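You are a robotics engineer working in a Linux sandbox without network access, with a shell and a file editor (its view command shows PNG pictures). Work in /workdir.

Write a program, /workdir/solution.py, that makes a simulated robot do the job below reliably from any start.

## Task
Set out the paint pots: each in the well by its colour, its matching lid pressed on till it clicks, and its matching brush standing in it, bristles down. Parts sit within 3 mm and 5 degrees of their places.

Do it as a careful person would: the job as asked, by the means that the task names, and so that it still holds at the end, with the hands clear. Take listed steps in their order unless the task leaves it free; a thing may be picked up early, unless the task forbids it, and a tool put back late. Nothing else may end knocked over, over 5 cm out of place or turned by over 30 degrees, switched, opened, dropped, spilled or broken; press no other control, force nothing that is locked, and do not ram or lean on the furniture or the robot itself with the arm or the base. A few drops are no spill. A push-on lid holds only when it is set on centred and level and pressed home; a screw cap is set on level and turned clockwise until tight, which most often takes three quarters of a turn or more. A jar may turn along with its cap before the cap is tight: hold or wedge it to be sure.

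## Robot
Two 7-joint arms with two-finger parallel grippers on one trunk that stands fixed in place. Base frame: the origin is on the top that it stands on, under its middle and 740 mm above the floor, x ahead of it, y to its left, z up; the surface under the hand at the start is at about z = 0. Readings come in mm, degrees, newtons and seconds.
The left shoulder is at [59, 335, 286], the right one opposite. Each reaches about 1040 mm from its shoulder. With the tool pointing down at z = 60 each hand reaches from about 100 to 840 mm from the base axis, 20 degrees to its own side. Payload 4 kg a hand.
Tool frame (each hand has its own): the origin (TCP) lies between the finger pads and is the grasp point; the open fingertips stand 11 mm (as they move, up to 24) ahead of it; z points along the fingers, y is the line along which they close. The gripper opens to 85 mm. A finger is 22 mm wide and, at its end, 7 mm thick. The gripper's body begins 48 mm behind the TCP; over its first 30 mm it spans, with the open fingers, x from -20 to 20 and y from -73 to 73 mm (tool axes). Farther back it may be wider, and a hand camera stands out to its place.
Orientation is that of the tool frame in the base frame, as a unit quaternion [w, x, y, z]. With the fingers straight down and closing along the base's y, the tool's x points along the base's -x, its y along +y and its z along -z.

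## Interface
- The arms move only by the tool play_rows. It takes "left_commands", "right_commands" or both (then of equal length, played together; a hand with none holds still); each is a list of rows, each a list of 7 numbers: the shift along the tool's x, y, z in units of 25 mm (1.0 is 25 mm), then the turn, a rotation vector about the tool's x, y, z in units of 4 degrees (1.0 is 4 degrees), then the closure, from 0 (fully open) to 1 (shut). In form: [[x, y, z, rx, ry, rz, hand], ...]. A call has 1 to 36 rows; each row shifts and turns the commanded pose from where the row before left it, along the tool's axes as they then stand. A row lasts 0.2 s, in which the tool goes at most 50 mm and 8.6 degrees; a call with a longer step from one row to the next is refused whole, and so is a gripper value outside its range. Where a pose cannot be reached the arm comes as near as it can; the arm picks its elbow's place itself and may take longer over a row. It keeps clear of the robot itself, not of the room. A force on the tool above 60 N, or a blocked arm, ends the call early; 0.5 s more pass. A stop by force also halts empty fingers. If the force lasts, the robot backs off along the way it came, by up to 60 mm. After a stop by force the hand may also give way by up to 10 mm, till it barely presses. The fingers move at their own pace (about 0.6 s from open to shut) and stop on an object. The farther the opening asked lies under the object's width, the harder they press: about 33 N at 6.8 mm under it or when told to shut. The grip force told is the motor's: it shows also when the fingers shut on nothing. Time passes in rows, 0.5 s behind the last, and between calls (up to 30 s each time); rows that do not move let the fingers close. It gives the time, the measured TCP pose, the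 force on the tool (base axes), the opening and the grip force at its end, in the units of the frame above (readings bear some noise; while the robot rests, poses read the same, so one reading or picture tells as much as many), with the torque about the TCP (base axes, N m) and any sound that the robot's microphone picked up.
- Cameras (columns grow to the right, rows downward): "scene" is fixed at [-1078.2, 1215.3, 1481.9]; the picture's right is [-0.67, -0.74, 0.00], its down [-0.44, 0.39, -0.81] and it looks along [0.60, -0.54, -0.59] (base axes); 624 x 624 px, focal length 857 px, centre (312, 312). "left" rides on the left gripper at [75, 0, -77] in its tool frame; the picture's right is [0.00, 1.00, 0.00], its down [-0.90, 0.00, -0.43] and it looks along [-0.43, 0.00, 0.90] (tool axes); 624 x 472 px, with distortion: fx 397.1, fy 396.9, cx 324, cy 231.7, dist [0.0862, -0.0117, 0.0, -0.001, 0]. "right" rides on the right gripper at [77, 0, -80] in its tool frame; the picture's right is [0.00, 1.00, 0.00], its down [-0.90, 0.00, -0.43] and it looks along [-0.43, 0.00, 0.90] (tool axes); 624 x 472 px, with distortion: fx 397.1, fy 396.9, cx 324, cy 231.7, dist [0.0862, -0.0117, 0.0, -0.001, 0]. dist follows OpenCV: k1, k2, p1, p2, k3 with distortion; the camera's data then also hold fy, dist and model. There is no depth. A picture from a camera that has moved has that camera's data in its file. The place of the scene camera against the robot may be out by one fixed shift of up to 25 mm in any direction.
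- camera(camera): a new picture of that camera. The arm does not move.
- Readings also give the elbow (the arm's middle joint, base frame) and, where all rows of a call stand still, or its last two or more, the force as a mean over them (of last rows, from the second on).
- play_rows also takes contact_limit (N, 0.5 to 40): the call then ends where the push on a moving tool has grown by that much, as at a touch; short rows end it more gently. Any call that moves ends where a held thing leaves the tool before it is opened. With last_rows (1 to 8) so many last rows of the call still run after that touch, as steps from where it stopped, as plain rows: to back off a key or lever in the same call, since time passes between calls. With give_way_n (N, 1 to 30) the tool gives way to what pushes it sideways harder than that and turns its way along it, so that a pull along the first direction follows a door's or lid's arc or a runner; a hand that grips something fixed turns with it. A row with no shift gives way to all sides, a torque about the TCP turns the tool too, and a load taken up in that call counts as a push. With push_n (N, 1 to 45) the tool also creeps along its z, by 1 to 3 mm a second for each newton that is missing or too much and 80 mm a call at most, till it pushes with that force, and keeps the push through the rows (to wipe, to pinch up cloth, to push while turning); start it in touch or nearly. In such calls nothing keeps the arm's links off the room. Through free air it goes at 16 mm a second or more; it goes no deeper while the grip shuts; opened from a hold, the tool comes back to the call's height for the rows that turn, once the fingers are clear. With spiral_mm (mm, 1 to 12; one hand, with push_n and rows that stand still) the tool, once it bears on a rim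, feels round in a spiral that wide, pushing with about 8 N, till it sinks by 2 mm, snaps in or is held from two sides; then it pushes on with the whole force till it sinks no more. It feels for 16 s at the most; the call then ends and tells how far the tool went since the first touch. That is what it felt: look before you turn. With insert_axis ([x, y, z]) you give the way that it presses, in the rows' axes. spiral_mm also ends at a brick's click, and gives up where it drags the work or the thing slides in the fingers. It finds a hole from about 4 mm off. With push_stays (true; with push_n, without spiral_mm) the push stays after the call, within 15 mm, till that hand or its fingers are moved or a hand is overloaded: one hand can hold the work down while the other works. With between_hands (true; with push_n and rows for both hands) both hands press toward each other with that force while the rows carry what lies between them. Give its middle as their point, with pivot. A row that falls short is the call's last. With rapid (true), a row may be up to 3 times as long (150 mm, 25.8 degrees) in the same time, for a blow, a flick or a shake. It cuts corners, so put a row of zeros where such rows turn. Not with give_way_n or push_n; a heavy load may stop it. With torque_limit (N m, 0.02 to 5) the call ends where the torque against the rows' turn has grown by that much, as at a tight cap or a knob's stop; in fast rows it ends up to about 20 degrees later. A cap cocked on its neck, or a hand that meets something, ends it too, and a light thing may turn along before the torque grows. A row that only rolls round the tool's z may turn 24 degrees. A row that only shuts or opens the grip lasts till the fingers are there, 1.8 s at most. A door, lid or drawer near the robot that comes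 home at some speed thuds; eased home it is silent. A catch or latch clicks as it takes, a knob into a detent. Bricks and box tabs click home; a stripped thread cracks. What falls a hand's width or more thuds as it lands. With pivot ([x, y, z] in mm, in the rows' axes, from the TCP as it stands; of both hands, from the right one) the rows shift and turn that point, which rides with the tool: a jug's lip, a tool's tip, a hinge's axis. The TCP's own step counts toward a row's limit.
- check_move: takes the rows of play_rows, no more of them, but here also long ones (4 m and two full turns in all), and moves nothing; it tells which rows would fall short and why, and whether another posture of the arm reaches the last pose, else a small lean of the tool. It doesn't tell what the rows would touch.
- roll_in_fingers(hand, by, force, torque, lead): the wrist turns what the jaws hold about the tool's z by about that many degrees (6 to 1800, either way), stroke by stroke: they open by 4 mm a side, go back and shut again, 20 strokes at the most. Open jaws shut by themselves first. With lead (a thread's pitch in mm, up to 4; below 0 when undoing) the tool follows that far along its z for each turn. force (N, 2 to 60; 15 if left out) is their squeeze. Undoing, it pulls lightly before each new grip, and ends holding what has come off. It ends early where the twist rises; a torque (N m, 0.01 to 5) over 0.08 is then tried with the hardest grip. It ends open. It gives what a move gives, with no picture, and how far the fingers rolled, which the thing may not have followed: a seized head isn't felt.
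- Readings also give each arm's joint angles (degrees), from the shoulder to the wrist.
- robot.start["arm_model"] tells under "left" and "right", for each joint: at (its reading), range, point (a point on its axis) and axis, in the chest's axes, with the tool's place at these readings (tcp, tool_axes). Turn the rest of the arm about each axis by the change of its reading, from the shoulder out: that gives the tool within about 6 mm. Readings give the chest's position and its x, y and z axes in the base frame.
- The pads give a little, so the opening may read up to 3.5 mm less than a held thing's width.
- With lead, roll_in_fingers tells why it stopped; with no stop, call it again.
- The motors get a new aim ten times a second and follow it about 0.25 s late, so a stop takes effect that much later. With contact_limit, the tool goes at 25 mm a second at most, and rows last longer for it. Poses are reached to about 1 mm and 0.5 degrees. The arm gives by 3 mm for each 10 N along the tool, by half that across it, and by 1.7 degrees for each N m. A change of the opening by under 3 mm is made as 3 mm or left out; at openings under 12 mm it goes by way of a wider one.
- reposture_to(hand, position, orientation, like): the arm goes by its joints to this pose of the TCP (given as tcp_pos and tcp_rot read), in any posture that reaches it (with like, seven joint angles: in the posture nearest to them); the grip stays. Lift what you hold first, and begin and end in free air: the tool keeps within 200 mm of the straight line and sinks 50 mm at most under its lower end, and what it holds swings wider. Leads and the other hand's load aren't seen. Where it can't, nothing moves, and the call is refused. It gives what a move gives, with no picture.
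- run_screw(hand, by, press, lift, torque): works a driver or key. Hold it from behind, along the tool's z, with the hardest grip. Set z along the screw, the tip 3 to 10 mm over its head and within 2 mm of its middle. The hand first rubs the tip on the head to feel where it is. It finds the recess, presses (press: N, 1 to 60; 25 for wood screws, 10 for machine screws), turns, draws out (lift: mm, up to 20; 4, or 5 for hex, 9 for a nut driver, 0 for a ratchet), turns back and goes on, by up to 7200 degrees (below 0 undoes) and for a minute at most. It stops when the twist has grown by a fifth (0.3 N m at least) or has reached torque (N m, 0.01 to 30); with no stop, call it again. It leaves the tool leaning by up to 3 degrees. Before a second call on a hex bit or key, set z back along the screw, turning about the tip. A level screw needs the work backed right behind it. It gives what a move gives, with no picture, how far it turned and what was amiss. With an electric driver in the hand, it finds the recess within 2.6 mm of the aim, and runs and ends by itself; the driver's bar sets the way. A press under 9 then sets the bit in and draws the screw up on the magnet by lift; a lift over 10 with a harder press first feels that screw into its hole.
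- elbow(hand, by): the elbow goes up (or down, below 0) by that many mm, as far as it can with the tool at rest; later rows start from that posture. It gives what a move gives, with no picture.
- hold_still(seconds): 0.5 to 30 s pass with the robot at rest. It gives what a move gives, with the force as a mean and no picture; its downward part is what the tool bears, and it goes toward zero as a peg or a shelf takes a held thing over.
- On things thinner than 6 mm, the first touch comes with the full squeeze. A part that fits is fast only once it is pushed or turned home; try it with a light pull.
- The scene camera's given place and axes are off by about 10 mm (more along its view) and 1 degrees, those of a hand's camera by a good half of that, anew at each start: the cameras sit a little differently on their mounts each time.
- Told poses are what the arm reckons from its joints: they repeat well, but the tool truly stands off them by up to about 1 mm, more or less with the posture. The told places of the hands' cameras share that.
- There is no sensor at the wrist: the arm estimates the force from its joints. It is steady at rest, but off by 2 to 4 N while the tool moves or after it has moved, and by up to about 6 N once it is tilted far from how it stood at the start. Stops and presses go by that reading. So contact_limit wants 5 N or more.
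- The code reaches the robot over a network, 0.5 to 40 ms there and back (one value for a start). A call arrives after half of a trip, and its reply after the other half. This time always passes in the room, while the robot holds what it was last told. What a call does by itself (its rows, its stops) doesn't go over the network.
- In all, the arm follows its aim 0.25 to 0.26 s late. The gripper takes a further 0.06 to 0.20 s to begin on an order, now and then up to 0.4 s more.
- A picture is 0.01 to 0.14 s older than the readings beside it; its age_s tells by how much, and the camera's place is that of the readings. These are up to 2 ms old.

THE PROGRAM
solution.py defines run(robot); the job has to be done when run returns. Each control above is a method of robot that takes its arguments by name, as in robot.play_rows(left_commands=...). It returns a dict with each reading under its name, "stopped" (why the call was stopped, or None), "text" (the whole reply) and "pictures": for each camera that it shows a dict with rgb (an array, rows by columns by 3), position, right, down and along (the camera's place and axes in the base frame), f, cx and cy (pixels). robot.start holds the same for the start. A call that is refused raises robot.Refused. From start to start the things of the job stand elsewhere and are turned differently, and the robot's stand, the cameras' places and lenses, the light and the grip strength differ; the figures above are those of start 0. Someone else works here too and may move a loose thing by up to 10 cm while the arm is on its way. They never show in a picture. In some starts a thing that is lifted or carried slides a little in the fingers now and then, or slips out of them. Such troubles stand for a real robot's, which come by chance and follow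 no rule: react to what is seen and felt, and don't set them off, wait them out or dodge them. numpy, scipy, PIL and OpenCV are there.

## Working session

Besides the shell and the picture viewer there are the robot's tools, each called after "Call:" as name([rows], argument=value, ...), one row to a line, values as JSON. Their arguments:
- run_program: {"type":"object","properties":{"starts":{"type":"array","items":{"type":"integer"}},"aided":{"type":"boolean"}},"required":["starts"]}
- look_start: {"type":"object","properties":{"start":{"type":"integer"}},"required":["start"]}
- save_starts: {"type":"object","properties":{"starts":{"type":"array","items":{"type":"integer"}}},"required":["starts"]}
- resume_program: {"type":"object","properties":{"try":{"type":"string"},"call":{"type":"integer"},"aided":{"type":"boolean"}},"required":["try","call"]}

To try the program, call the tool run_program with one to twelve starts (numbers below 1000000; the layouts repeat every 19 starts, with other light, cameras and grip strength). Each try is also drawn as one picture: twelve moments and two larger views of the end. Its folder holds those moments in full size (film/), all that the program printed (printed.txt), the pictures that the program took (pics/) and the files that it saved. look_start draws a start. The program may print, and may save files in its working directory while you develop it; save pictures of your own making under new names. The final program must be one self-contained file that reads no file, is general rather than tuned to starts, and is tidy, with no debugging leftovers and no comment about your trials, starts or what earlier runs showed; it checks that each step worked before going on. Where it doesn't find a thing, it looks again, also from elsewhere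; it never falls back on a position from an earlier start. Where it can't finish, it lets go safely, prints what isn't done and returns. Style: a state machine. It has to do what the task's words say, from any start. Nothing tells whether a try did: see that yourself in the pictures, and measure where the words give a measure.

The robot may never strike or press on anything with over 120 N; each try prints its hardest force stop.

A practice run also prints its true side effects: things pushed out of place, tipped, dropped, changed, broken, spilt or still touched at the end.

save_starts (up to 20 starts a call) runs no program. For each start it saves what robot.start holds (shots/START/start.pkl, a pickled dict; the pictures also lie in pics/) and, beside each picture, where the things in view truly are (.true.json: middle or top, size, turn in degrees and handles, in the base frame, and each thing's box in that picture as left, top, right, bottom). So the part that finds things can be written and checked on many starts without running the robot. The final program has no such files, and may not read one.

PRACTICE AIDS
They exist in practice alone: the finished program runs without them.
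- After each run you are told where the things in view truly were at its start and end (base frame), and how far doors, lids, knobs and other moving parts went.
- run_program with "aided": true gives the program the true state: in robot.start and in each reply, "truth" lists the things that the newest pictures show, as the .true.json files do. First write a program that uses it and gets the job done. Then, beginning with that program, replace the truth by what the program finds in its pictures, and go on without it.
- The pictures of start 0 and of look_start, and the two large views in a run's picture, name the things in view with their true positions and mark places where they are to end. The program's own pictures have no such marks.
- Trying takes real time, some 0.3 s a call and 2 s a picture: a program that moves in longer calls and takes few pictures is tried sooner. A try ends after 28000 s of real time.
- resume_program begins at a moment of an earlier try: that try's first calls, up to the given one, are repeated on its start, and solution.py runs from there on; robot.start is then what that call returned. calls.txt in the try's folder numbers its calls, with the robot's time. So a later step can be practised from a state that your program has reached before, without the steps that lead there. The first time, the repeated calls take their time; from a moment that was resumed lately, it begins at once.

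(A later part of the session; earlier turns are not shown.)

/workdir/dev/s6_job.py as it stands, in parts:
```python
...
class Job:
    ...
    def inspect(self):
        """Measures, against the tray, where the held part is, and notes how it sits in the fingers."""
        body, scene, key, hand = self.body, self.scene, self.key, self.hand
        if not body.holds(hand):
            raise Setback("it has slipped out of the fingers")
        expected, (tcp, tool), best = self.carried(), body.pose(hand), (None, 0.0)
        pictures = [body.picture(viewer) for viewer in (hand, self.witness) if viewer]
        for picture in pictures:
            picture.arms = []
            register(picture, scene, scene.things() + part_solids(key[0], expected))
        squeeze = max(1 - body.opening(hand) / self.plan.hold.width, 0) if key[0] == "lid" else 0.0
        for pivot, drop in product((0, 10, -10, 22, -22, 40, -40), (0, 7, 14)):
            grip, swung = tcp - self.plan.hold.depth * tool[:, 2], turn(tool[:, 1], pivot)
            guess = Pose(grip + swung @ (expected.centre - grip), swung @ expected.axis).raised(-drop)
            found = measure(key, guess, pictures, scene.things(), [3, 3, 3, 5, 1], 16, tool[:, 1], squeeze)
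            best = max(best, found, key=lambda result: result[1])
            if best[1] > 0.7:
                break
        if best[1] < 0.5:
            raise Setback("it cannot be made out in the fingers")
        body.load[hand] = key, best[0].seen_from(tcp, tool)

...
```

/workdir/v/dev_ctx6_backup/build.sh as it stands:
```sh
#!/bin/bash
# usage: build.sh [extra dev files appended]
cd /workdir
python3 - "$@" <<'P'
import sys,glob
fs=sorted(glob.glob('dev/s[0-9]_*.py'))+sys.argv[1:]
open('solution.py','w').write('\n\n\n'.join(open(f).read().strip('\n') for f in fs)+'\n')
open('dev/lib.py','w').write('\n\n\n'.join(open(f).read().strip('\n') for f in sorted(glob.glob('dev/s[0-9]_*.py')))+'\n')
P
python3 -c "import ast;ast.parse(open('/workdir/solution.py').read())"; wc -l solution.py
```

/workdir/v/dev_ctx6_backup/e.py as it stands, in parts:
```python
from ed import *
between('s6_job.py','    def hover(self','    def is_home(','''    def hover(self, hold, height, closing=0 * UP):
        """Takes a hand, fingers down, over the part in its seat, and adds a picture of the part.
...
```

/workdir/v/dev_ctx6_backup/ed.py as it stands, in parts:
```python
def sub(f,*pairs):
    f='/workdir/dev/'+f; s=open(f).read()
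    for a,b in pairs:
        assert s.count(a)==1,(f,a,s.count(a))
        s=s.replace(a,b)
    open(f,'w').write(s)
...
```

```bash
cd /workdir/dev; python3 - <<'P'
from ed import sub
sub('s6_job.py',("(0, 7, 14)):","(0, 7, 14, 21)):"))
P
cd ..; dev/build.sh dev/dbg.py; cat dev/dbg.py | head -80; cat dev/sm.py; ls runs | tail -5; df -h /workdir | tail -1
```

```text
2101 solution.py
# ---- development logging only
import pickle,time,traceback,sys
_LOG=open('log.txt','w'); _shots=[]; _job=[None]
def L(*a): print(*a,file=_LOG,flush=True)
np.set_printoptions(precision=1,suppress=True,linewidth=200)
_NAME={'pot':'paint pot','lid':'funnel lid','brush':'chubby brush'}
_truth={}
def _tr(r):
    for t in (r.get('truth') or []):
        if isinstance(t,dict) and 'name' in t: _truth[t['name']]=t
def _wrap(cls,name,after):
    f=getattr(cls,name)
    def g(self,*a,**k):
        r=f(self,*a,**k); after(self,r,*a,**k); return r
    setattr(cls,name,g)
_n=[0]
def _call(self,r,control,**k):
    _n[0]+=1; R=self.readings; h=k.get('hand') or ('left' if 'left_commands' in k else 'right' if 'right_commands' in k else None)
    if control=='hold_still': return
    extra=[l for l in R['text'].split('\n') if any(w in l for w in ('heard','reach','felt','spiral','sank','slid','left the'))]
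    L(f"  #{_n[0]} t{R['clock']:.0f} {control[:4]} {h[0]}",{a:b for a,b in k.items() if a in('contact_limit','push_n','spiral_mm','give_way_n')} or '',self.pose(h)[0],'F',self.force(h),'w',self.opening(h),R[h+'_grip_force'],R['stopped'] or '',*extra)
_wrap(Body,'call',_call)
class _Rob:
    def __init__(s,r): s.r=r; s.start=r.start; s.Refused=r.Refused
    def __getattr__(s,n): return getattr(s.r,n)
    def camera(s,camera):
        r=s.r.camera(camera=camera); _n[0]+=1; _truth.clear(); _tr(r); s.last=r; return r
def _pic(self,p,hand):
    p.n=_n[0]; _shots.append(dict(n=p.n,hand=hand,shot=self.robot.last['pictures'][hand],pose=(p.tcp,p.tool),opening=p.opening,error=p.camera.error.copy(),grey=p.camera.grey,truth=dict(_truth),angles={h:self.angles(h) for h in HANDS}))
    _shots[-1]['shot']={k:v for k,v in _shots[-1]['shot'].items() if k!='rgb'}
    p.truth=dict(_truth)
_wrap(Body,'picture',_pic)
_measure=measure; _mlog=[]
def measure(key,pose,pictures,*a,**k):
    r=_measure(key,pose,pictures,*a,**k); who=sys._getframe(1).f_code.co_name
    up=[sys._getframe(i).f_code.co_name for i in (2,3)]
    if 'map' not in up and pictures and (r[1]>.5 or who not in('locate','inspect','seated')) and not (who=='locate' and 'search' in up and r[1]<.65):
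        t=pictures[-1].truth.get(key[1]+' '+_NAME[key[0]])
        L(f'   {who} {key} pics',[p.n for p in pictures],'at',r[0].centre,'ax',np.round(r[0].axis*57.3,1),'moved',r[0].centre-pose.centre,f'{angle(r[0].axis,pose.axis):.1f} score {r[1]:.2f}',*(['ERR',r[0].centre-t['centre'],'tilt',t['tilt']] if t else []))
        _mlog.append((who,key,pose,r,[(p.n,p.position) for p in pictures]))
    return r
_register=register
def register(p,*a):
    r=_register(p,*a); L('   register',p.n,r); return r
_sc=shows_change
def shows_change(p,s):
    r=_sc(p,s)
    if r: L('   CHANGE in',p.n)
    return r
_snaps=[]; _RESUME=None
def _enc(o):
    if isinstance(o,(Pose,Plan,Reach,Hold,Scene,Camera)): return ('@',type(o).__name__,_enc(dict(o.__dict__)))
    if isinstance(o,np.ndarray): return o.copy()
    if isinstance(o,(Counter,set)): return o.copy()
    if isinstance(o,(list,tuple)): return type(o)(_enc(x) for x in o)
    if isinstance(o,dict): return {k:_enc(v) for k,v in o.items()}
    return o
def _dec(o):
    if isinstance(o,tuple) and len(o)==3 and isinstance(o[0],str) and o[0]=='@':
        r=object.__new__(globals()[o[1]]); r.__dict__.update(_dec(o[2])); return r
    if isinstance(o,Counter): return o
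    if isinstance(o,(list,tuple)): return type(o)(_dec(x) for x in o)
    if isinstance(o,dict): return {k:_dec(v) for k,v in o.items()}
    return o
def _snap(j,state):
    b=j.body
    return dict(n=_n[0],state=state,key=j.key,clock=b.readings['clock'],job=_enc({k:v for k,v in j.__dict__.items() if k not in('body','views','survey','visits')}),
                body=_enc({k:v for k,v in b.__dict__.items() if k in('aim','goal','load','cameras','clicked')}),readings={k:v for k,v in b.readings.items() if k not in('pictures','truth')})
for _s in State:
    if _s is not State.END:
        def _mk(f,n):
            def g(self):
                L(n.upper(),self.key if n not in('choose',) else '',f'cpu {time.process_time():.0f}')
                _snaps.append(_snap(self,n))
                try: r=f(self)
                except Setback as e: L('  SETBACK',e); raise
                if n=='calibrate': L(self.scene.tray,[c.error for c in self.body.cameras.values()])
                if n=='map': L(self.scene.table.ravel(),self.scene.block,self.scene.rest,self.scene.leaflet,{k[1][0]+k[0]:(np.round(p.centre).tolist(),int(p.tilt())) for k,p in self.scene.parts.items() if k not in self.scene.done})
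                if n=='find' and r is State.PICK: p=self.plan; L('   plan',p.hand,p.hold.along,p.hold.depth,'lean',np.round(np.degrees(np.arctan2(p.held.axis[0],-p.held.axis[2]))),'cost',round(p.cost,1),'to',p.target.centre)
                return r
# sm.py RUNPREFIX : compact summary of each run's log
import sys,glob,re
for d in sorted(sum((glob.glob('/workdir/runs/'+a+'*') for a in sys.argv[1:]),[])):
    try: T=open(d+'/log.txt').read().split('\n')
    except OSError: continue
    n=int(d.split('start')[1]); o=[]; key=''
    for i,l in enumerate(T):
        m=re.match(r"([A-Z]+) \('(\w+)', '(\w)",l)
        if m: key=m[3]+m[2]
        if l.startswith(('MAP','SEARCH','LAY')): o.append(l.split()[0])
        if 'SETBACK' in l: o.append(f'[{i+1} {key}:{l[10:50]}]')
        if 'AFTER' in l: o.append(('~' if 'stand' in l else key[:2]+':')+l.split()[-1])
        if 'left the' in l and 'play' in l and 'w 4' not in l or 'spiral' in l: o.append(f'<{i+1} {key} '+('spiral' if 'spiral' in l else 'left')+'>')
        if 'TURNED' in l: o.append(f'<{i+1} {l.strip()[:22]}>')
        if 'thud' in l: o.append(f'<{i+1} thud>')
        m=re.search(r'inspect.*moved \[(.*?)\] ([\d.]+) score ([\d.]+)',l)
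        if m and float(m[3])>.7 and (max(abs(float(x)) for x in m[1].split())>4.5 or float(m[2])>4): o.append(f'<{i+1} {key} slid {m[1].split()} {m[2]}>'.replace("'",''))
    print(d.split('/')[-1],f'L{n%19}',*o)
029_start404
029_start405
029_start406
029_start407
029_start408
/dev/vda        252G  4.0G   78G   5% /
```

Call:
run_program(starts=[1011,1017,1018,501,502,503])

```text
start 1011: the program ran to its end; ended at 1134 s after 747 calls; force stops 0; side effects: none; picture: runs/030_start1011/film.png
truly, at the start (base frame, mm): red paint pot middle [354.0, 84.0, 30.0], turned -99.0 degrees; red chubby brush middle [293.0, -577.0, 24.0], turned -118.0 degrees; yellow paint pot middle [225.0, 301.0, 30.0], turned 85.0 degrees; yellow chubby brush middle [363.0, -445.0, 24.0], turned -118.0 degrees; green paint pot middle [55.0, 194.0, 30.0], turned 141.0 degrees; green chubby brush middle [316.0, -533.0, 24.0], turned -118.0 degrees; blue paint pot middle [166.0, -54.0, 30.0], turned 145.0 degrees; blue chubby brush middle [339.0, -491.0, 24.0], turned -118.0 degrees; red funnel lid middle [452.0, -91.0, 29.0], turned -90.0 degrees; yellow funnel lid middle [451.0, -251.0, 29.0], turned -90.0 degrees; green funnel lid middle [446.0, 62.0, 20.0], turned -136.0 degrees; blue funnel lid middle [451.0, -171.0, 29.0], turned -90.0 degrees; lid block middle [451.0, -131.0, 19.0], turned -90.0 degrees; brush rest middle [328.0, -512.0, 13.0], turned -118.0 degrees; leaflet middle [653.0, -198.0, 133.0], turned -94.0 degrees
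truly, at the end (base frame, mm): red paint pot middle [310.0, -60.0, 38.0], turned -129.0 degrees; red chubby brush middle [309.0, -60.0, 98.0], turned -129.0 degrees; yellow paint pot middle [310.0, -140.0, 38.0], turned 14.0 degrees; yellow chubby brush middle [310.0, -139.0, 98.0], turned -58.0 degrees; green paint pot middle [310.0, -220.0, 38.0], turned 22.0 degrees; green chubby brush middle [308.0, -220.0, 98.0], turned -110.0 degrees; blue paint pot middle [310.0, -300.0, 38.0], turned 86.0 degrees; blue chubby brush middle [309.0, -299.0, 98.0], turned 171.0 degrees; red funnel lid middle [310.0, -60.0, 50.0], turned -71.0 degrees; yellow funnel lid middle [310.0, -140.0, 50.0], turned -41.0 degrees; green funnel lid middle [310.0, -220.0, 50.0], turned 22.0 degrees; blue funnel lid middle [310.0, -300.0, 50.0], turned -119.0 degrees
pick green brush: the fingers did not get it
All four paint pots are set out.

start 1017: the program ran to its end; ended at 986 s after 599 calls; force stops 0; side effects: none; picture: runs/030_start1017/film.png
truly, at the start (base frame, mm): red paint pot middle [300.0, 283.0, 30.0], turned -163.0 degrees; red chubby brush middle [244.0, -368.0, 24.0], turned -75.0 degrees; yellow paint pot middle [368.0, 378.0, 30.0], turned 54.0 degrees; yellow chubby brush middle [204.0, -224.0, 24.0], turned -75.0 degrees; green chubby brush middle [231.0, -320.0, 24.0], turned -75.0 degrees; blue paint pot middle [80.0, 197.0, 30.0], turned 82.0 degrees; blue chubby brush middle [218.0, -274.0, 24.0], turned -75.0 degrees; red funnel lid middle [362.0, 100.0, 29.0], turned -95.0 degrees; yellow funnel lid middle [412.0, -69.0, 20.0], turned -154.0 degrees; green funnel lid middle [400.0, 273.0, 23.0], turned 28.0 degrees;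 blue funnel lid middle [355.0, 20.0, 29.0], turned -95.0 degrees; leaflet middle [587.0, 179.0, 133.0], turned -93.0 degrees; lid block middle [358.0, 60.0, 19.0], turned -95.0 degrees; brush rest middle [224.0, -297.0, 13.0], turned -75.0 degrees
truly, at the end (base frame, mm): red paint pot middle [260.0, 190.0, 38.0], turned 167.0 degrees; red chubby brush middle [259.0, 189.0, 98.0], turned -24.0 degrees; yellow paint pot middle [260.0, 110.0, 38.0], turned 64.0 degrees; yellow chubby brush middle [261.0, 109.0, 98.0], turned 128.0 degrees; green paint pot middle [260.0, 30.0, 38.0], turned 7.0 degrees; green chubby brush middle [260.0, 30.0, 98.0], turned 145.0 degrees; blue paint pot middle [260.0, -50.0, 38.0], turned 43.0 degrees; blue chubby brush middle [261.0, -50.0, 98.0], turned 69.0 degrees; red funnel lid middle [260.0, 190.0, 50.0], turned -95.0 degrees; yellow funnel lid middle [260.0, 110.0, 50.0], turned -124.0 degrees; green funnel lid middle [260.0, 30.0, 50.0], turned -49.0 degrees; blue funnel lid middle [260.0, -50.0, 50.0], turned -123.0 degrees
All four paint pots are set out.

start 1018: the program ran to its end; ended at 1014 s after 663 calls; force stops 0; side effects: none; picture: runs/030_start1018/film.png
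truly, at the start (base frame, mm): red paint pot middle [389.0, 86.0, 30.0], turned -88.0 degrees; red chubby brush middle [253.0, -572.0, 24.0], turned -72.0 degrees; yellow paint pot middle [511.0, 90.0, 30.0], turned 50.0 degrees; yellow chubby brush middle [206.0, -430.0, 24.0], turned -72.0 degrees; green paint pot middle [167.0, 157.0, 30.0], turned -115.0 degrees; green chubby brush middle [237.0, -525.0, 24.0], turned -72.0 degrees; blue paint pot middle [135.0, -45.0, 30.0], turned 104.0 degrees; blue chubby brush middle [222.0, -479.0, 24.0], turned -72.0 degrees; red funnel lid middle [396.0, -167.0, 29.0], turned -88.0 degrees; yellow funnel lid middle [505.0, -339.0, 23.0], turned 0.0 degrees; green funnel lid middle [494.0, -58.0, 23.0], turned 175.0 degrees; blue funnel lid middle [398.0, -247.0, 29.0], turned -88.0 degrees; brush rest middle [230.0, -502.0, 13.0], turned -72.0 degrees; lid block middle [397.0, -207.0, 19.0], turned -88.0 degrees; leaflet middle [660.0, -249.0, 133.0], turned -87.0 degrees
truly, at the end (base frame, mm): red paint pot middle [310.0, -60.0, 38.0], turned -108.0 degrees; red chubby brush middle [310.0, -60.0, 98.0], turned -133.0 degrees; yellow paint pot middle [310.0, -140.0, 38.0], turned 51.0 degrees; yellow chubby brush middle [311.0, -140.0, 98.0], turned -107.0 degrees; green paint pot middle [310.0, -220.0, 38.0], turned -116.0 degrees; green chubby brush middle [311.0, -220.0, 98.0], turned -113.0 degrees; blue paint pot middle [310.0, -300.0, 38.0], turned 124.0 degrees; blue chubby brush middle [311.0, -300.0, 98.0], turned -164.0 degrees; red funnel lid middle [310.0, -60.0, 50.0], turned -48.0 degrees; yellow funnel lid middle [310.0, -140.0, 50.0], turned 71.0 degrees; green funnel lid middle [310.0, -220.0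, 50.0], turned 176.0 degrees; blue funnel lid middle [310.0, -300.0, 50.0], turned -98.0 degrees
something on the table has moved
All four paint pots are set out.

start 501: the program ran to its end; ended at 1070 s after 663 calls; force stops 0; side effects: none; picture: runs/030_start501/film.png
truly, at the start (base frame, mm): red paint pot middle [337.0, 322.0, 30.0], turned -26.0 degrees; red chubby brush middle [294.0, -372.0, 24.0], turned -92.0 degrees; yellow paint pot middle [417.0, 476.0, 30.0], turned -34.0 degrees; yellow chubby brush middle [300.0, -222.0, 24.0], turned -92.0 degrees; green paint pot middle [153.0, 365.0, 30.0], turned 5.0 degrees; green chubby brush middle [296.0, -322.0, 24.0], turned -92.0 degrees; blue paint pot middle [161.0, 210.0, 30.0], turned 9.0 degrees; blue chubby brush middle [298.0, -274.0, 24.0], turned -92.0 degrees; red funnel lid middle [401.0, 134.0, 29.0], turned -83.0 degrees; yellow funnel lid middle [413.0, -94.0, 20.0], turned 147.0 degrees; green funnel lid middle [391.0, 213.0, 29.0], turned -83.0 degrees; blue funnel lid middle [476.0, 3.0, 20.0], turned 133.0 degrees; lid block middle [405.0, 94.0, 19.0], turned -83.0 degrees; leaflet middle [637.0, 28.0, 133.0], turned -92.0 degrees; brush rest middle [297.0, -298.0, 13.0], turned -92.0 degrees
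truly, at the end (base frame, mm): red paint pot middle [310.0, 140.0, 38.0], turned -69.0 degrees; red chubby brush middle [309.0, 141.0, 98.0], turned 139.0 degrees; yellow paint pot middle [310.0, 60.0, 38.0], turned -155.0 degrees; yellow chubby brush middle [311.0, 62.0, 98.0], turned 129.0 degrees; green paint pot middle [310.0, -20.0, 38.0], turned -5.0 degrees; green chubby brush middle [310.0, -20.0, 98.0], turned 120.0 degrees; blue paint pot middle [310.0, -100.0, 38.0], turned -11.0 degrees; blue chubby brush middle [311.0, -100.0, 98.0], turned 97.0 degrees; red funnel lid middle [310.0, 140.0, 50.0], turned -83.0 degrees; yellow funnel lid middle [310.0, 60.0, 50.0], turned 176.0 degrees; green funnel lid middle [310.0, -20.0, 50.0], turned -83.0 degrees; blue funnel lid middle [310.0, -100.0, 50.0], turned 164.0 degrees
something on the table has moved
All four paint pots are set out.

start 502: the program ran to its end; ended at 996 s after 633 calls; force stops 0; side effects: none; picture: runs/030_start502/film.png
truly, at the start (base frame, mm): red paint pot middle [399.0, 241.0, 30.0], turned 92.0 degrees; red chubby brush middle [225.0, -406.0, 24.0], turned -117.0 degrees; yellow paint pot middle [358.0, 414.0, 30.0], turned -137.0 degrees; yellow chubby brush middle [293.0, -272.0, 24.0], turned -117.0 degrees; green paint pot middle [196.0, 380.0, 30.0], turned -61.0 degrees; green chubby brush middle [248.0, -361.0, 24.0], turned -117.0 degrees; blue paint pot middle [172.0, 201.0, 30.0], turned 102.0 degrees; blue chubby brush middle [270.0, -318.0, 24.0], turned -117.0 degrees; red funnel lid middle [410.0, 64.0, 29.0], turned -94.0 degrees; yellow funnel lid middle [451.0, -244.0, 23.0], turned 32.0 degrees; green funnel lid middle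 [416.0, 144.0, 29.0], turned -94.0 degrees; blue funnel lid middle [457.0, -93.0, 20.0], turned -139.0 degrees; leaflet middle [631.0, -74.0, 133.0], turned -90.0 degrees; lid block middle [408.0, 24.0, 19.0], turned -94.0 degrees; brush rest middle [259.0, -340.0, 13.0], turned -117.0 degrees
truly, at the end (base frame, mm): red paint pot middle [310.0, 140.0, 38.0], turned 62.0 degrees; red chubby brush middle [309.0, 140.0, 98.0], turned -31.0 degrees; yellow paint pot middle [310.0, 60.0, 38.0], turned 133.0 degrees; yellow chubby brush middle [311.0, 59.0, 98.0], turned 135.0 degrees; green paint pot middle [310.0, -20.0, 38.0], turned -44.0 degrees; green chubby brush middle [310.0, -21.0, 98.0], turned 111.0 degrees; blue paint pot middle [310.0, -100.0, 38.0], turned 98.0 degrees; blue chubby brush middle [309.0, -101.0, 98.0], turned 92.0 degrees; red funnel lid middle [310.0, 140.0, 50.0], turned -74.0 degrees; yellow funnel lid middle [310.0, 60.0, 50.0], turned 51.0 degrees; green funnel lid middle [310.0, -20.0, 50.0], turned -146.0 degrees; blue funnel lid middle [310.0, -100.0, 50.0], turned -143.0 degrees
All four paint pots are set out.

start 503: the program ran to its end; ended at 1025 s after 628 calls; force stops 0; side effects: none; picture: runs/030_start503/film.png
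truly, at the start (base frame, mm): red paint pot middle [464.0, 256.0, 30.0], turned -83.0 degrees; red chubby brush middle [223.0, -398.0, 24.0], turned -120.0 degrees; yellow paint pot middle [406.0, 381.0, 30.0], turned -132.0 degrees; yellow chubby brush middle [298.0, -268.0, 24.0], turned -120.0 degrees; green paint pot middle [361.0, 297.0, 30.0], turned -86.0 degrees; green chubby brush middle [248.0, -355.0, 24.0], turned -120.0 degrees; blue paint pot middle [136.0, 150.0, 30.0], turned -50.0 degrees; blue chubby brush middle [272.0, -313.0, 24.0], turned -120.0 degrees; red funnel lid middle [415.0, 46.0, 29.0], turned -88.0 degrees; yellow funnel lid middle [472.0, -182.0, 23.0], turned 167.0 degrees; green funnel lid middle [479.0, 138.0, 20.0], turned 79.0 degrees; blue funnel lid middle [479.0, -72.0, 20.0], turned -106.0 degrees; lid block middle [416.0, 6.0, 19.0], turned -88.0 degrees; leaflet middle [672.0, 32.0, 133.0], turned -92.0 degrees; brush rest middle [260.0, -334.0, 13.0], turned -120.0 degrees
truly, at the end (base frame, mm): red paint pot middle [310.0, 140.0, 38.0], turned -134.0 degrees; red chubby brush middle [312.0, 140.0, 98.0], turned -21.0 degrees; yellow paint pot middle [310.0, 60.0, 38.0], turned -142.0 degrees; yellow chubby brush middle [312.0, 59.0, 98.0], turned 130.0 degrees; green paint pot middle [310.0, -20.0, 38.0], turned -156.0 degrees; green chubby brush middle [311.0, -19.0, 98.0], turned 120.0 degrees; blue paint pot middle [310.0, -100.0, 38.0], turned -115.0 degrees; blue chubby brush middle [309.0, -100.0, 98.0], turned 98.0 degrees; red funnel lid middle [310.0, 140.0, 50.0], turned -58.0 degrees; yellow funnel lid middle [310.0, 60.0, 50.0], turned -174.0 degrees; green funnel lid middle [310.0, -20.0, 50.0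], turned 63.0 degrees; blue funnel lid middle [310.0, -100.0, 50.0], turned -116.0 degrees
All four paint pots are set out.
```

```bash
cd /workdir; python3 dev/sm.py 030
```

```text
030_start1011 L4 MAP [521 gbrush:the fingers did not get it] MAP
030_start1017 L10 MAP
030_start1018 L11 MAP <65 rpot spiral> MAP
030_start501 L7 MAP MAP
030_start502 L8 MAP
030_start503 L9 MAP <239 ylid slid [1.4, -0.5, 0.3] 9.7> <341 blid spiral>
```

```bash
cd /workdir; sed -n 495,535p runs/030_start1011/log.txt | cut -c1-260; echo ....; sed -n 40,80p runs/030_start1018/log.txt | cut -c1-260
```

```text
   seated ('brush', 'yellow') pics [489] at [ 308.1 -138.5   98. ] ax [ 1.1  0.9 57.3] moved [-0.5  1.   0. ] 1.4 score 0.90
  #490 t765 repo r  [ 360.4 -329.1  635.2] F [ 2.6  2.6 -4.9] w 85.1 0.0 
  #491 t767 repo l  [455.9  85.6 463.9] F [ 0.6 -0.8  0.1] w 32.3 0.1 
  #492 t770 repo l  [ 309.4 -139.   222.5] F [-1.2 -1.3  0.7] w 32.3 0.0 
  #493 t771 play l  [ 308.5 -139.9  222.7] F [-1.3 -1.6  0.4] w 52.5 0.1 
   register 495 [-1.6 -0.2 -0.3]
   seated ('brush', 'yellow') pics [495, 489] at [ 308.6 -138.5   98.4] ax [ 0.   1.2 57.3] moved [-0.   1.1  0.4] 1.2 score 0.91
CHOOSE  cpu 31
FIND ('brush', 'green') cpu 31
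  #496 t775 repo l  [458.3  90.3 464.2] F [-0.8  0.8  2.2] w 52.5 0.1 
  #497 t777 repo l  [360.1 329.  635.6] F [ 0.9 -1.1  1.9] w 52.5 0.1 
  #498 t779 repo r  [ 339.5 -514.8  200.4] F [-0.2  0.1 -0.9] w 85.1 0.2 
   locate ('brush', 'green') pics [500] at [ 313.2 -531.7   24.5] ax [-50.1  27.8   0.2] moved [ 0.7 -0.  -1.7] 0.7 score 0.92
   locate ('brush', 'green') pics [500] at [ 271.9 -509.5   23.9] ax [ 50.5 -27.1   0.3] moved [-1.7  0.  -0.1] 1.8 score 0.56
   plan right 22 -21 lean -75.0 cost 4.6 to [ 308.1 -219.6   98. ]
PICK ('brush', 'green') cpu 32
  #501 t785 repo r  [ 262.8 -541.8  126.1] F [ 0.1  2.2 -4.2] w 85.1 0.0 
  #502 t786 play r  [ 262.9 -541.9  126. ] F [ 0.   2.3 -4.1] w 32.7 0.0 
   pick ('brush', 'green') pics [500, 504] at [ 314.6 -531.4   25.2] ax [-50.1  27.7   0.1] moved [1.4 0.3 1.2] 0.1 score 0.94
  #505 t788 play r  [ 264.4 -541.5   78.3] F [ 0.6  1.3 -3.1] w 32.7 0.1 
  #506 t790 play r {'contact_limit': 6} [ 274.9 -534.7   59.9] F [ 1.4  1.3 -2.1] w 32.7 0.0 stopped in row 7 (right hand): the force on the tool changed by as much as was asked; the commanded pose now lies on the row's line, as far along as the tool got
  #507 t792 play r {'contact_limit': 6} [ 285.6 -527.9   43.4] F [0.5 0.6 0.8] w 35.3 0.0 
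  #508 t793 play r  [ 286.  -526.8   41.4] F [ 0.3  2.1 -3.8] w 0.0 26.1 
  #509 t794 play r  [ 286.  -526.9   41.5] F [ 0.6  1.6 -3.3] w 32.0 0.1 
  #510 t795 play r  [ 265.1 -540.5   79.6] F [ 0.7  2.5 -2.9] w 32.0 0.0 
  #511 t797 play r  [ 264.6 -539.1  127.1] F [-0.1  1.8 -4.5] w 32.0 0.1 
  SETBACK the fingers did not get it
RECOVER ('brush', 'green') cpu 32
MAP ('brush', 'green') cpu 32
  #513 t801 repo r  [ 330.5 -282.6  276.4] F [ 0.1  0.5 -3. ] w 32.0 0.1 
  #514 t804 repo r  [ 132.4 -168.5  381.2] F [-0.2  0.  -1.5] w 32.0 0.0 
  #515 t805 play r  [ 132.2 -168.7  381. ] F [-0.2  0.2 -1.7] w 85.1 0.1 
  #518 t811 repo r  [ 199.5 -443.5  381.2] F [ 0.2  0.9 -2.5] w 85.1 0.0 
  #521 t814 repo r  [ 419.3 -372.7  380.8] F [-0.9 -0.4 -2.7] w 85.1 0.0 
  #524 t818 repo r  [ 531.6 -102.9  380.9] F [-0.4 -0.8 -2.7] w 85.1 0.0 
  #527 t822 repo r  [ 677.5 -337.9  381.1] F [ 0.7  0.6 -2.4] w 85.1 0.1 
  #530 t826 repo r  [322.2 -31.  380.6] F [-0.6  0.3 -2.2] w 85.1 0.1 
  #533 t829 repo r  [ 360.7 -329.2  635.6] F [ 1.9  2.4 -3.8] w 85.1 0.0 
  #534 t832 repo l  [148.2 151.8 381.3] F [ 0.  -1.  -1.1] w 52.5 0.1 
  #535 t833 play l  [148.3 151.8 381.3] F [ 0.  -0.9 -1.2] w 85.1 0.0 
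  #538 t839 repo l  [199.6 443.3 381.7] F [-0.6 -1.1 -0.4] w 85.1 0.1 
....
CHOOSE  cpu 13
FIND ('pot', 'red') cpu 13
  #88 t170 repo r  [ 360.6 -328.5  634.8] F [ 0.3  0.3 -3.1] w 85.1 0.1 
  #89 t172 repo l  [358.1  77.3 204.6] F [ 0.5 -0.8 -1.2] w 85.1 0.1 
   locate ('pot', 'red') pics [91] at [388.   85.3  30.4] ax [ 0.2  0.1 57.3] moved [-1.2 -0.6  0.2] 0.6 score 0.96
   plan left 20 0 lean 0.0 cost 0.3 to [310.2 -59.8  38. ]
PICK ('pot', 'red') cpu 13
  #92 t175 repo l  [388.1  85.5 107.3] F [ 0.3  0.5 -0.5] w 85.1 0.2 
  #93 t176 play l  [388.   85.3 107.4] F [ 0.2  0.4 -0.6] w 74.4 0.1 
   pick ('pot', 'red') pics [91, 95] at [388.   85.3  30.9] ax [ 0.1  0.  57.3] moved [-0.   0.   0.9] 0.1 score 0.99
  #96 t178 play l  [387.8  85.5  94.8] F [ 0.5 -0.4 -1.3] w 74.4 0.1 
  #97 t181 play l {'contact_limit': 6} [387.8  85.6  49.8] F [ 0.2 -0.7 -0.4] w 74.4 0.0 
  #98 t182 play l  [387.8  85.5  50.4] F [ 0.2 -0.5 -1.9] w 49.6 18.2 
  #99 t184 play l  [387.5  85.3 143.9] F [ 0.2  0.3 -1. ] w 49.6 17.7 
CARRY ('pot', 'red') cpu 13
  #100 t186 repo l  [310.  -60.3 143.8] F [ 0.2  0.3 -1.8] w 49.6 17.5 
   register 102 [0.5 0.5 0. ]
   inspect ('pot', 'red') pics [102] at [311.  -59.6 126. ] ax [-0.1  0.1 57.3] moved [0.9 0.7 2.6] 0.2 score 0.86
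INSERT ('pot', 'red') cpu 13
  #103 t190 play l {'contact_limit': 6} [309.  -60.8  81.5] F [-0.2  0.1 -0.7] w 49.6 17.8 
   register 105 [ 0.3  0.6 -0.1]
   inspect ('pot', 'red') pics [105] at [308.9 -60.6  64.2] ax [-0.2  0.1 57.3] moved [-1.1 -0.5  0.5] 0.1 score 0.89
  #106 t192 play l  [310.2 -60.3  77.8] F [ 1.  -0.3 -1.2] w 49.6 18.1 
  #107 t193 play l {'contact_limit': 6} [309.7 -60.   74.2] F [ 0.3 -0.1  0.2] w 49.6 17.8 stopped in row 3 (left hand): the force on the tool changed by as much as was asked; the commanded pose now lies on the row's line, as far along as the tool got
  #108 t194 play l {'contact_limit': 6} [309.7 -60.   74.2] F [-0.2 -0.4  0.4] w 49.6 17.9 stopped in row 2 (left hand): the force on the tool changed by as much as was asked; the commanded pose now lies on the row's line, as far along as the tool got
  #109 t197 play l {'push_n': 9, 'spiral_mm': 4} [309.  -59.5  57.5] F [0.6 0.  0.2] w 49.6 17.9 stopped in row 3 (left hand): it sank and bears again, or is held from two sides; the commanded pose is now the measured one stopped in row 3 (left hand): it sank 
  #110 t198 play l {'contact_limit': 6} [309.2 -59.8  57.5] F [0.  0.1 4.2] w 49.6 18.2 
RELEASE ('pot', 'red') cpu 14
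  #111 t199 play l  [309.1 -59.7  57.4] F [ 0.2 -0.3 -0.2] w 74.7 0.2 
  #112 t201 play l  [309.2 -59.9 100.8] F [ 0.1  0.1 -1.5] w 74.7 0.0 
  #113 t201 play l  [309.2 -59.7 105.4] F [ 0.2  1.1 -0.9] w 74.7 0.0 
CHECK ('pot', 'red') cpu 14
   register 115 [0.4 0.5 0.1]
   seated ('pot', 'red') pics [115] at [309.5 -59.6  39.2] ax [ 0.2 -0.1 57.3] moved [-0.7  0.2  1.2] 0.3 score 0.93
CHOOSE  cpu 14
FIND ('pot', 'yellow') cpu 14
  #116 t204 repo l  [483.4  73.8 203.8] F [-0.1 -0.9 -0.5] w 74.7 0.1 
  #117 t205 play l  [483.3  73.7 203.6] F [-0.2 -0.8 -0.4] w 85.1 0.1 
   locate ('pot', 'yellow') pics [119] at [509.8  89.1  29.9] ax [ 0.3  0.  57.3] moved [-1.  -0.9  1.1] 0.7 score 0.96
   plan left 20 0 lean 0.0 cost 0.4 to [ 310.2 -139.8   38. ]
PICK ('pot', 'yellow') cpu 14
```

```bash
cd /workdir; sed -n 535,580p runs/030_start1011/log.txt | cut -c1-330; grep -n "^\[" runs/030_start1011/log.txt | cut -c1-400; ls runs/030_start1011/pics | sed -n 1,200p | tr '\n' ' '
```

```text
  #538 t839 repo l  [199.6 443.3 381.7] F [-0.6 -1.1 -0.4] w 85.1 0.1 
  #541 t842 repo l  [418.8 372.8 380.9] F [ 0.3  0.2 -0.1] w 85.1 0.1 
  #544 t846 repo l  [531.3 101.9 381. ] F [-0.6 -0.4  0. ] w 85.1 0.1 
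  #547 t848 repo l  [677.6 339.  380.9] F [ 1.2 -1.6  1.6] w 85.1 0.1 
  #550 t852 repo l  [321.   30.9 381.3] F [ 0.8 -0.2 -0.6] w 85.1 0.0 
  #553 t857 repo l  [360.6 328.4 635.3] F [ 1.  -2.4  0.7] w 85.1 0.1 
  #554 t860 repo r  [ 289.2 -478.   331. ] F [ 0.3  1.2 -3.1] w 85.1 0.0 
  #557 t864 repo r  [ 448.8 -175.   330.6] F [ 0.  -0.9 -2.6] w 85.1 0.2 
[ -64.  792. -780.  420.] [ 448.8 -130.9   -1.1] [ 333.1 -477.9  -24.5] [ 554.1 -190.7   -4.9] {'gbrush': ([326.0, -501.0, 24.0], 89), 'bbrush': ([347.0, -456.0, 24.0], 89)}
CHOOSE  cpu 36
FIND ('brush', 'green') cpu 36
  #560 t870 repo r  [ 341.9 -472.7  198.7] F [ 0.5  0.4 -1.7] w 85.1 0.0 
   locate ('brush', 'green') pics [562] at [ 327.  -501.9   24.2] ax [-51.8  24.4   0.8] moved [ 0.9 -1.3 -0.2] 0.6 score 0.91
   locate ('brush', 'green') pics [562] at [ 284.7 -483.    23.7] ax [ 52.3 -23.3   0.4] moved [-1.7  0.5 -0.3] 0.4 score 0.55
  #563 t876 repo r  [ 343.7 -528.   197.9] F [-1.2 -0.4 -2.4] w 85.1 0.0 
   locate ('brush', 'green') pics [565, 562] at [ 327.5 -500.6   25.1] ax [-52.   24.1   0. ] moved [0.5 1.2 1.1] 0.4 score 0.92
   locate ('brush', 'green') pics [562, 565] at [ 285.2 -481.3   26.2] ax [ 52.2 -23.6   0.1] moved [-1.3  2.2  2.2] 0.3 score 0.59
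   plan right 22 -21 lean -75.0 cost 5.0 to [ 308.1 -219.6   98. ]
PICK ('brush', 'green') cpu 38
  #566 t885 repo r  [ 280.9 -509.1  124.9] F [ 1.3  2.2 -3.2] w 85.1 0.2 
  #567 t886 play r  [ 280.9 -509.2  124.9] F [ 1.4  2.3 -3.2] w 32.0 0.0 
   pick ('brush', 'green') pics [562, 565, 569] at [ 328.  -500.7   25.1] ax [-52.   24.1   0.1] moved [ 0.6 -0.1  1.1] 0.1 score 0.93
  #570 t888 play r  [ 281.  -508.3   81.1] F [ 1.4  2.  -2.9] w 32.0 0.1 
  #571 t891 play r {'contact_limit': 6} [ 299.4 -496.6   41.8] F [ 0.   2.5 -3.6] w 32.0 0.1 
  #572 t892 play r  [ 300.  -497.2   41.7] F [-0.1  2.7 -3.5] w 10.9 34.7 
  #573 t894 play r  [ 300.2 -497.   121.8] F [ 1.3  1.1 -4.6] w 10.9 35.2 
CARRY ('brush', 'green') cpu 38
  #574 t898 repo r  [ 311.1 -325.4  214.6] F [ 1.   1.1 -2.4] w 10.9 34.3 
  #575 t900 repo r  [ 318.5 -236.   200.2] F [-1.  -2.1 -1.3] w 10.9 34.8 
  #576 t909 repo l  [ 370.7 -111.   204.3] F [ 1.2 -1.7  0.3] w 85.1 0.1 
   register 580 [0. 0. 0.]
   register 582 [-1.9  0.4  0.1]
   inspect ('brush', 'green') pics [580, 582] at [ 308.6 -220.2  169.4] ax [ 0.6  0.7 57.3] moved [-0.  -0.9 -3.9] 0.9 score 0.87
INSERT ('brush', 'green') cpu 39
  #583 t912 play r {'contact_limit': 6} [ 318.3 -236.   195.4] F [-0.6 -2.2 -1.1] w 10.9 34.4 
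   register 585 [0. 0. 0.]
   register 587 [-1.9  0.5  0.2]
   inspect ('brush', 'green') pics [585, 587] at [ 308.6 -219.5  164.7] ax [ 0.1 -0.1 57.3] moved [-0.  -0.2 -0.2] 0.1 score 0.86
  #588 t915 play r  [ 318.6 -236.3  192.7] F [-0.6 -1.8 -1.2] w 10.9 34.9 
  #589 t919 play r {'contact_limit': 6} [ 318.  -236.5  129.9] F [-1.2 -1.5 -0.3] w 10.9 34.7 stopped in row 13 (right hand): the force on the tool changed by as much as was asked; the commanded pose now lies on the row's line, as far along as the tool got
RELEASE ('brush', 'green') cpu 39
  #590 t920 play r  [ 318.  -236.6  129.9] F [-1.2 -1.9 -1.3] w 32.3 0.1 
  #591 t921 play r  [ 339.9 -275.2  141.1] F [ 0.  -1.1 -2.3] w 32.3 0.1 
  #592 t922 play r  [ 340.1 -275.1  169.7] F [-0.2 -1.5 -2.4] w 32.3 0.3 
  #594 t931 repo l  [360.5 328.7 635.5] F [ 0.1 -0.8  2.8] w 85.1 0.0 
STAND ('brush', 'green') cpu 39
22:[ 308.4 -179.6   -0.4] [array([ 5.6, -0.6, -3.1, -0.5, -0. , -0.1]), array([-2.3,  5. , -3.8,  0. , -0.2,  0.7])]
40:[ -64.  792. -780.  420.] [ 449.2 -130.9   -1. ] [ 321.6 -510.2  -28.6] [ 554.9 -191.6   -4.9] {'rpot': ([352.0, 84.0, 30.0], 0), 'ypot': ([225.0, 302.0, 30.0], 0), 'gpot': ([54.0, 195.0, 30.0], 0), 'bpot': ([164.0, -53.0, 30.0], 0), 'rlid': ([448.0, -91.0, 29.0], 0), 'glid': ([444.0, 63.0, 20.0], 59), 'blid': ([447.0, -171.0, 31.0], 0), 'rbrush': ([289.0, -575.0, 26.0], 88), 'ybrush': ([360.0,
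543:[ -64.  792. -780.  420.] [ 448.8 -130.9   -1.1] [ 333.1 -477.9  -24.5] [ 554.1 -190.7   -4.9] {'gbrush': ([326.0, -501.0, 24.0], 89), 'bbrush': ([347.0, -456.0, 24.0], 89)}
000_left.json 000_left.png 000_right.json 000_right.png 000_scene.json 000_scene.png 009_left.json 009_left.png 013_left.json 013_left.png 017_left.json 017_left.png 021_left.json 021_left.png 025_left.json 025_left.png 031_left.json 031_left.png 037_right.json 037_right.png 040_right.json 040_right.png 044_right.json 044_right.png 048_right.json 048_right.png 052_right.json 052_right.png 058_right.json 058_right.png 061_right.json 061_right.png 065_right.json 065_right.png 068_right.json 068_right.png 072_right.json 072_right.png 075_right.json 075_right.png 079_right.json 079_right.png 084_left.json 084_left.png 087_left.json 087_left.png 091_left.json 091_left.png 094_left.json 094_left.png 098_left.json 098_left.png 101_left.json 101_left.png 106_right.json 106_right.png 109_right.json 109_right.png 114_left.json 114_left.png 120_left.json 120_left.png 128_left.json 128_left.png 132_left.json 132_left.png 140_left.json 140_left.png 145_left.json 145_left.png 153_right.json 153_right.png 161_right.json 161_right.png 164_right.json 164_right.png 172_right.json 172_right.png 179_left.json 179_left.png 187_right.json 187_right.png 194_right.json 194_right.png 198_right.json 198_right.png 205_right.json 205_right.png 209_right.json 209_right.png 217_left.json 217_left.png 225_left.json 225_left.png 228_left.json 228_left.png 231_left.json 231_left.png 240_left.json 240_left.png 246_right.json 246_right.png 251_right.json 251_right.png 258_right.json 258_right.png 261_right.json 261_right.png 271_right.json 271_right.png 279_right.json 279_right.png 283_right.json 283_right.png 287_right.json 287_right.png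 295_right.json 295_right.png 298_right.json 298_right.png 307_right.json 307_right.png 316_right.json 316_right.png 321_left.json 321_left.png 326_left.json 326_left.png 334_left.json 334_left.png 338_left.json 338_left.png 347_left.json 347_left.png 355_left.json 355_left.png 362_right.json 362_right.png 368_left.json 368_left.png 375_left.json 375_left.png 378_left.json 378_left.png 388_left.json 388_left.png 397_left.json 397_left.png 403_right.json 403_right.png 408_right.json 408_right.png 419_left.json 419_left.png 421_right.json 421_right.png 423_left.json 423_left.png 426_right.json 426_right.png 428_left.json 428_left.png 443_right.json 443_right.png 448_left.json 448_left.png 453_left.json 453_left.png 466_left.json 466_left.png 471_right.json 471_right.png 475_right.json 475_right.png 489_right.json 489_right.png 494_left.json 494_left.png 499_right.json 499_right.png 506_left.json 506_left.png 517_right.json 517_right.png 519_left.json 519_left.png 521_right.json 521_right.png 524_left.json 524_left.png 526_right.json 526_right.png 538_right.json 538_right.png 544_left.json 544_left.png 549_right.json 549_right.png 553_right.json 553_right.png 
```

```bash
cd /workdir; sed -n 495,520p runs/030_start1011/calls.txt | cut -c1-200; grep -n "brush\b.*plan\|plan .* 22 -21\|refit" runs/030_start1011/log.txt | head; cat dev/t42.py; cat dev/mont.py
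```

```text
495 772.4 s camera
496 774.8 s reposture_to
497 776.9 s reposture_to
498 779.3 s reposture_to
499 780.3 s hold_still
500 780.3 s camera
501 784.8 s reposture_to
502 786.1 s play_rows
503 787.1 s hold_still
504 787.1 s camera
505 788.5 s play_rows
506 790.4 s play_rows
507 791.9 s play_rows
508 793.1 s play_rows
509 794.2 s play_rows
510 795.4 s play_rows
511 796.7 s play_rows
512 797.7 s hold_still
513 800.7 s reposture_to
514 803.7 s reposture_to
515 805.0 s play_rows
516 806.0 s hold_still
517 806.0 s camera
518 810.8 s reposture_to
519 811.8 s hold_still
520 811.8 s camera
367:   plan right 22 -21 lean -75.0 cost 4.3 to [309.2 -59.6  98. ]
459:   plan left 22 -21 lean -60.0 cost 4.0 to [ 308.7 -139.6   98. ]
509:   plan right 22 -21 lean -75.0 cost 4.6 to [ 308.1 -219.6   98. ]
552:   plan right 22 -21 lean -75.0 cost 5.0 to [ 308.1 -219.6   98. ]
656:   plan right 22 -21 lean -90.0 cost 4.2 to [ 307.6 -299.6   98. ]
import sys,glob,os,json,numpy as np
d=sorted(glob.glob('/workdir/runs/'+sys.argv[1]+'*'))[-1]
a,b=int(sys.argv[2]),int(sys.argv[3])
files=[f for f in sorted(glob.glob(d+'/pics/*.png'),key=lambda f:int(os.path.basename(f).split('_')[0])) if not os.path.basename(f).startswith('000_')]
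k=0;out=[]
for l in open(d+'/calls.txt'):
    w=l.split(); n=int(w[0])
    if w[3]=='camera':
        j=json.load(open(files[k][:-3]+'json')); p,al=np.array(j['position']),np.array(j['along']); t=p+al*(25-p[2])/al[2]
        if a<=n<=b: out.append(f"[{n}@{w[1][:-2]} {os.path.basename(files[k])[:-4]} z{p[2]:.0f}->{t[0]:.0f},{t[1]:.0f}]")
        k+=1
    elif a<=n<=b and w[3]!='hold_still': out.append(w[3][0])
print(' '.join(out))
import sys,cv2,numpy as np,os
def mont(files,out,cols=2,scale=1.0):
    ims=[]
    for f in files:
        im=cv2.imread(f) if isinstance(f,str) else f
        im=cv2.resize(im,None,fx=scale,fy=scale,interpolation=cv2.INTER_AREA if scale<1 else cv2.INTER_CUBIC)
        if isinstance(f,str): cv2.putText(im,os.path.basename(f),(4,14),0,0.45,(255,255,255),1)
        ims.append(im)
    h=max(i.shape[0] for i in ims); w=max(i.shape[1] for i in ims)
    rows=(len(ims)+cols-1)//cols
    M=np.zeros((rows*h,cols*w,3),np.uint8)
    for k,i in enumerate(ims): M[k//cols*h:k//cols*h+i.shape[0],k%cols*w:k%cols*w+i.shape[1]]=i
    cv2.imwrite(out,M)
if __name__=='__main__':
    mont(sys.argv[4:],sys.argv[1],int(sys.argv[2]),float(sys.argv[3]))
```

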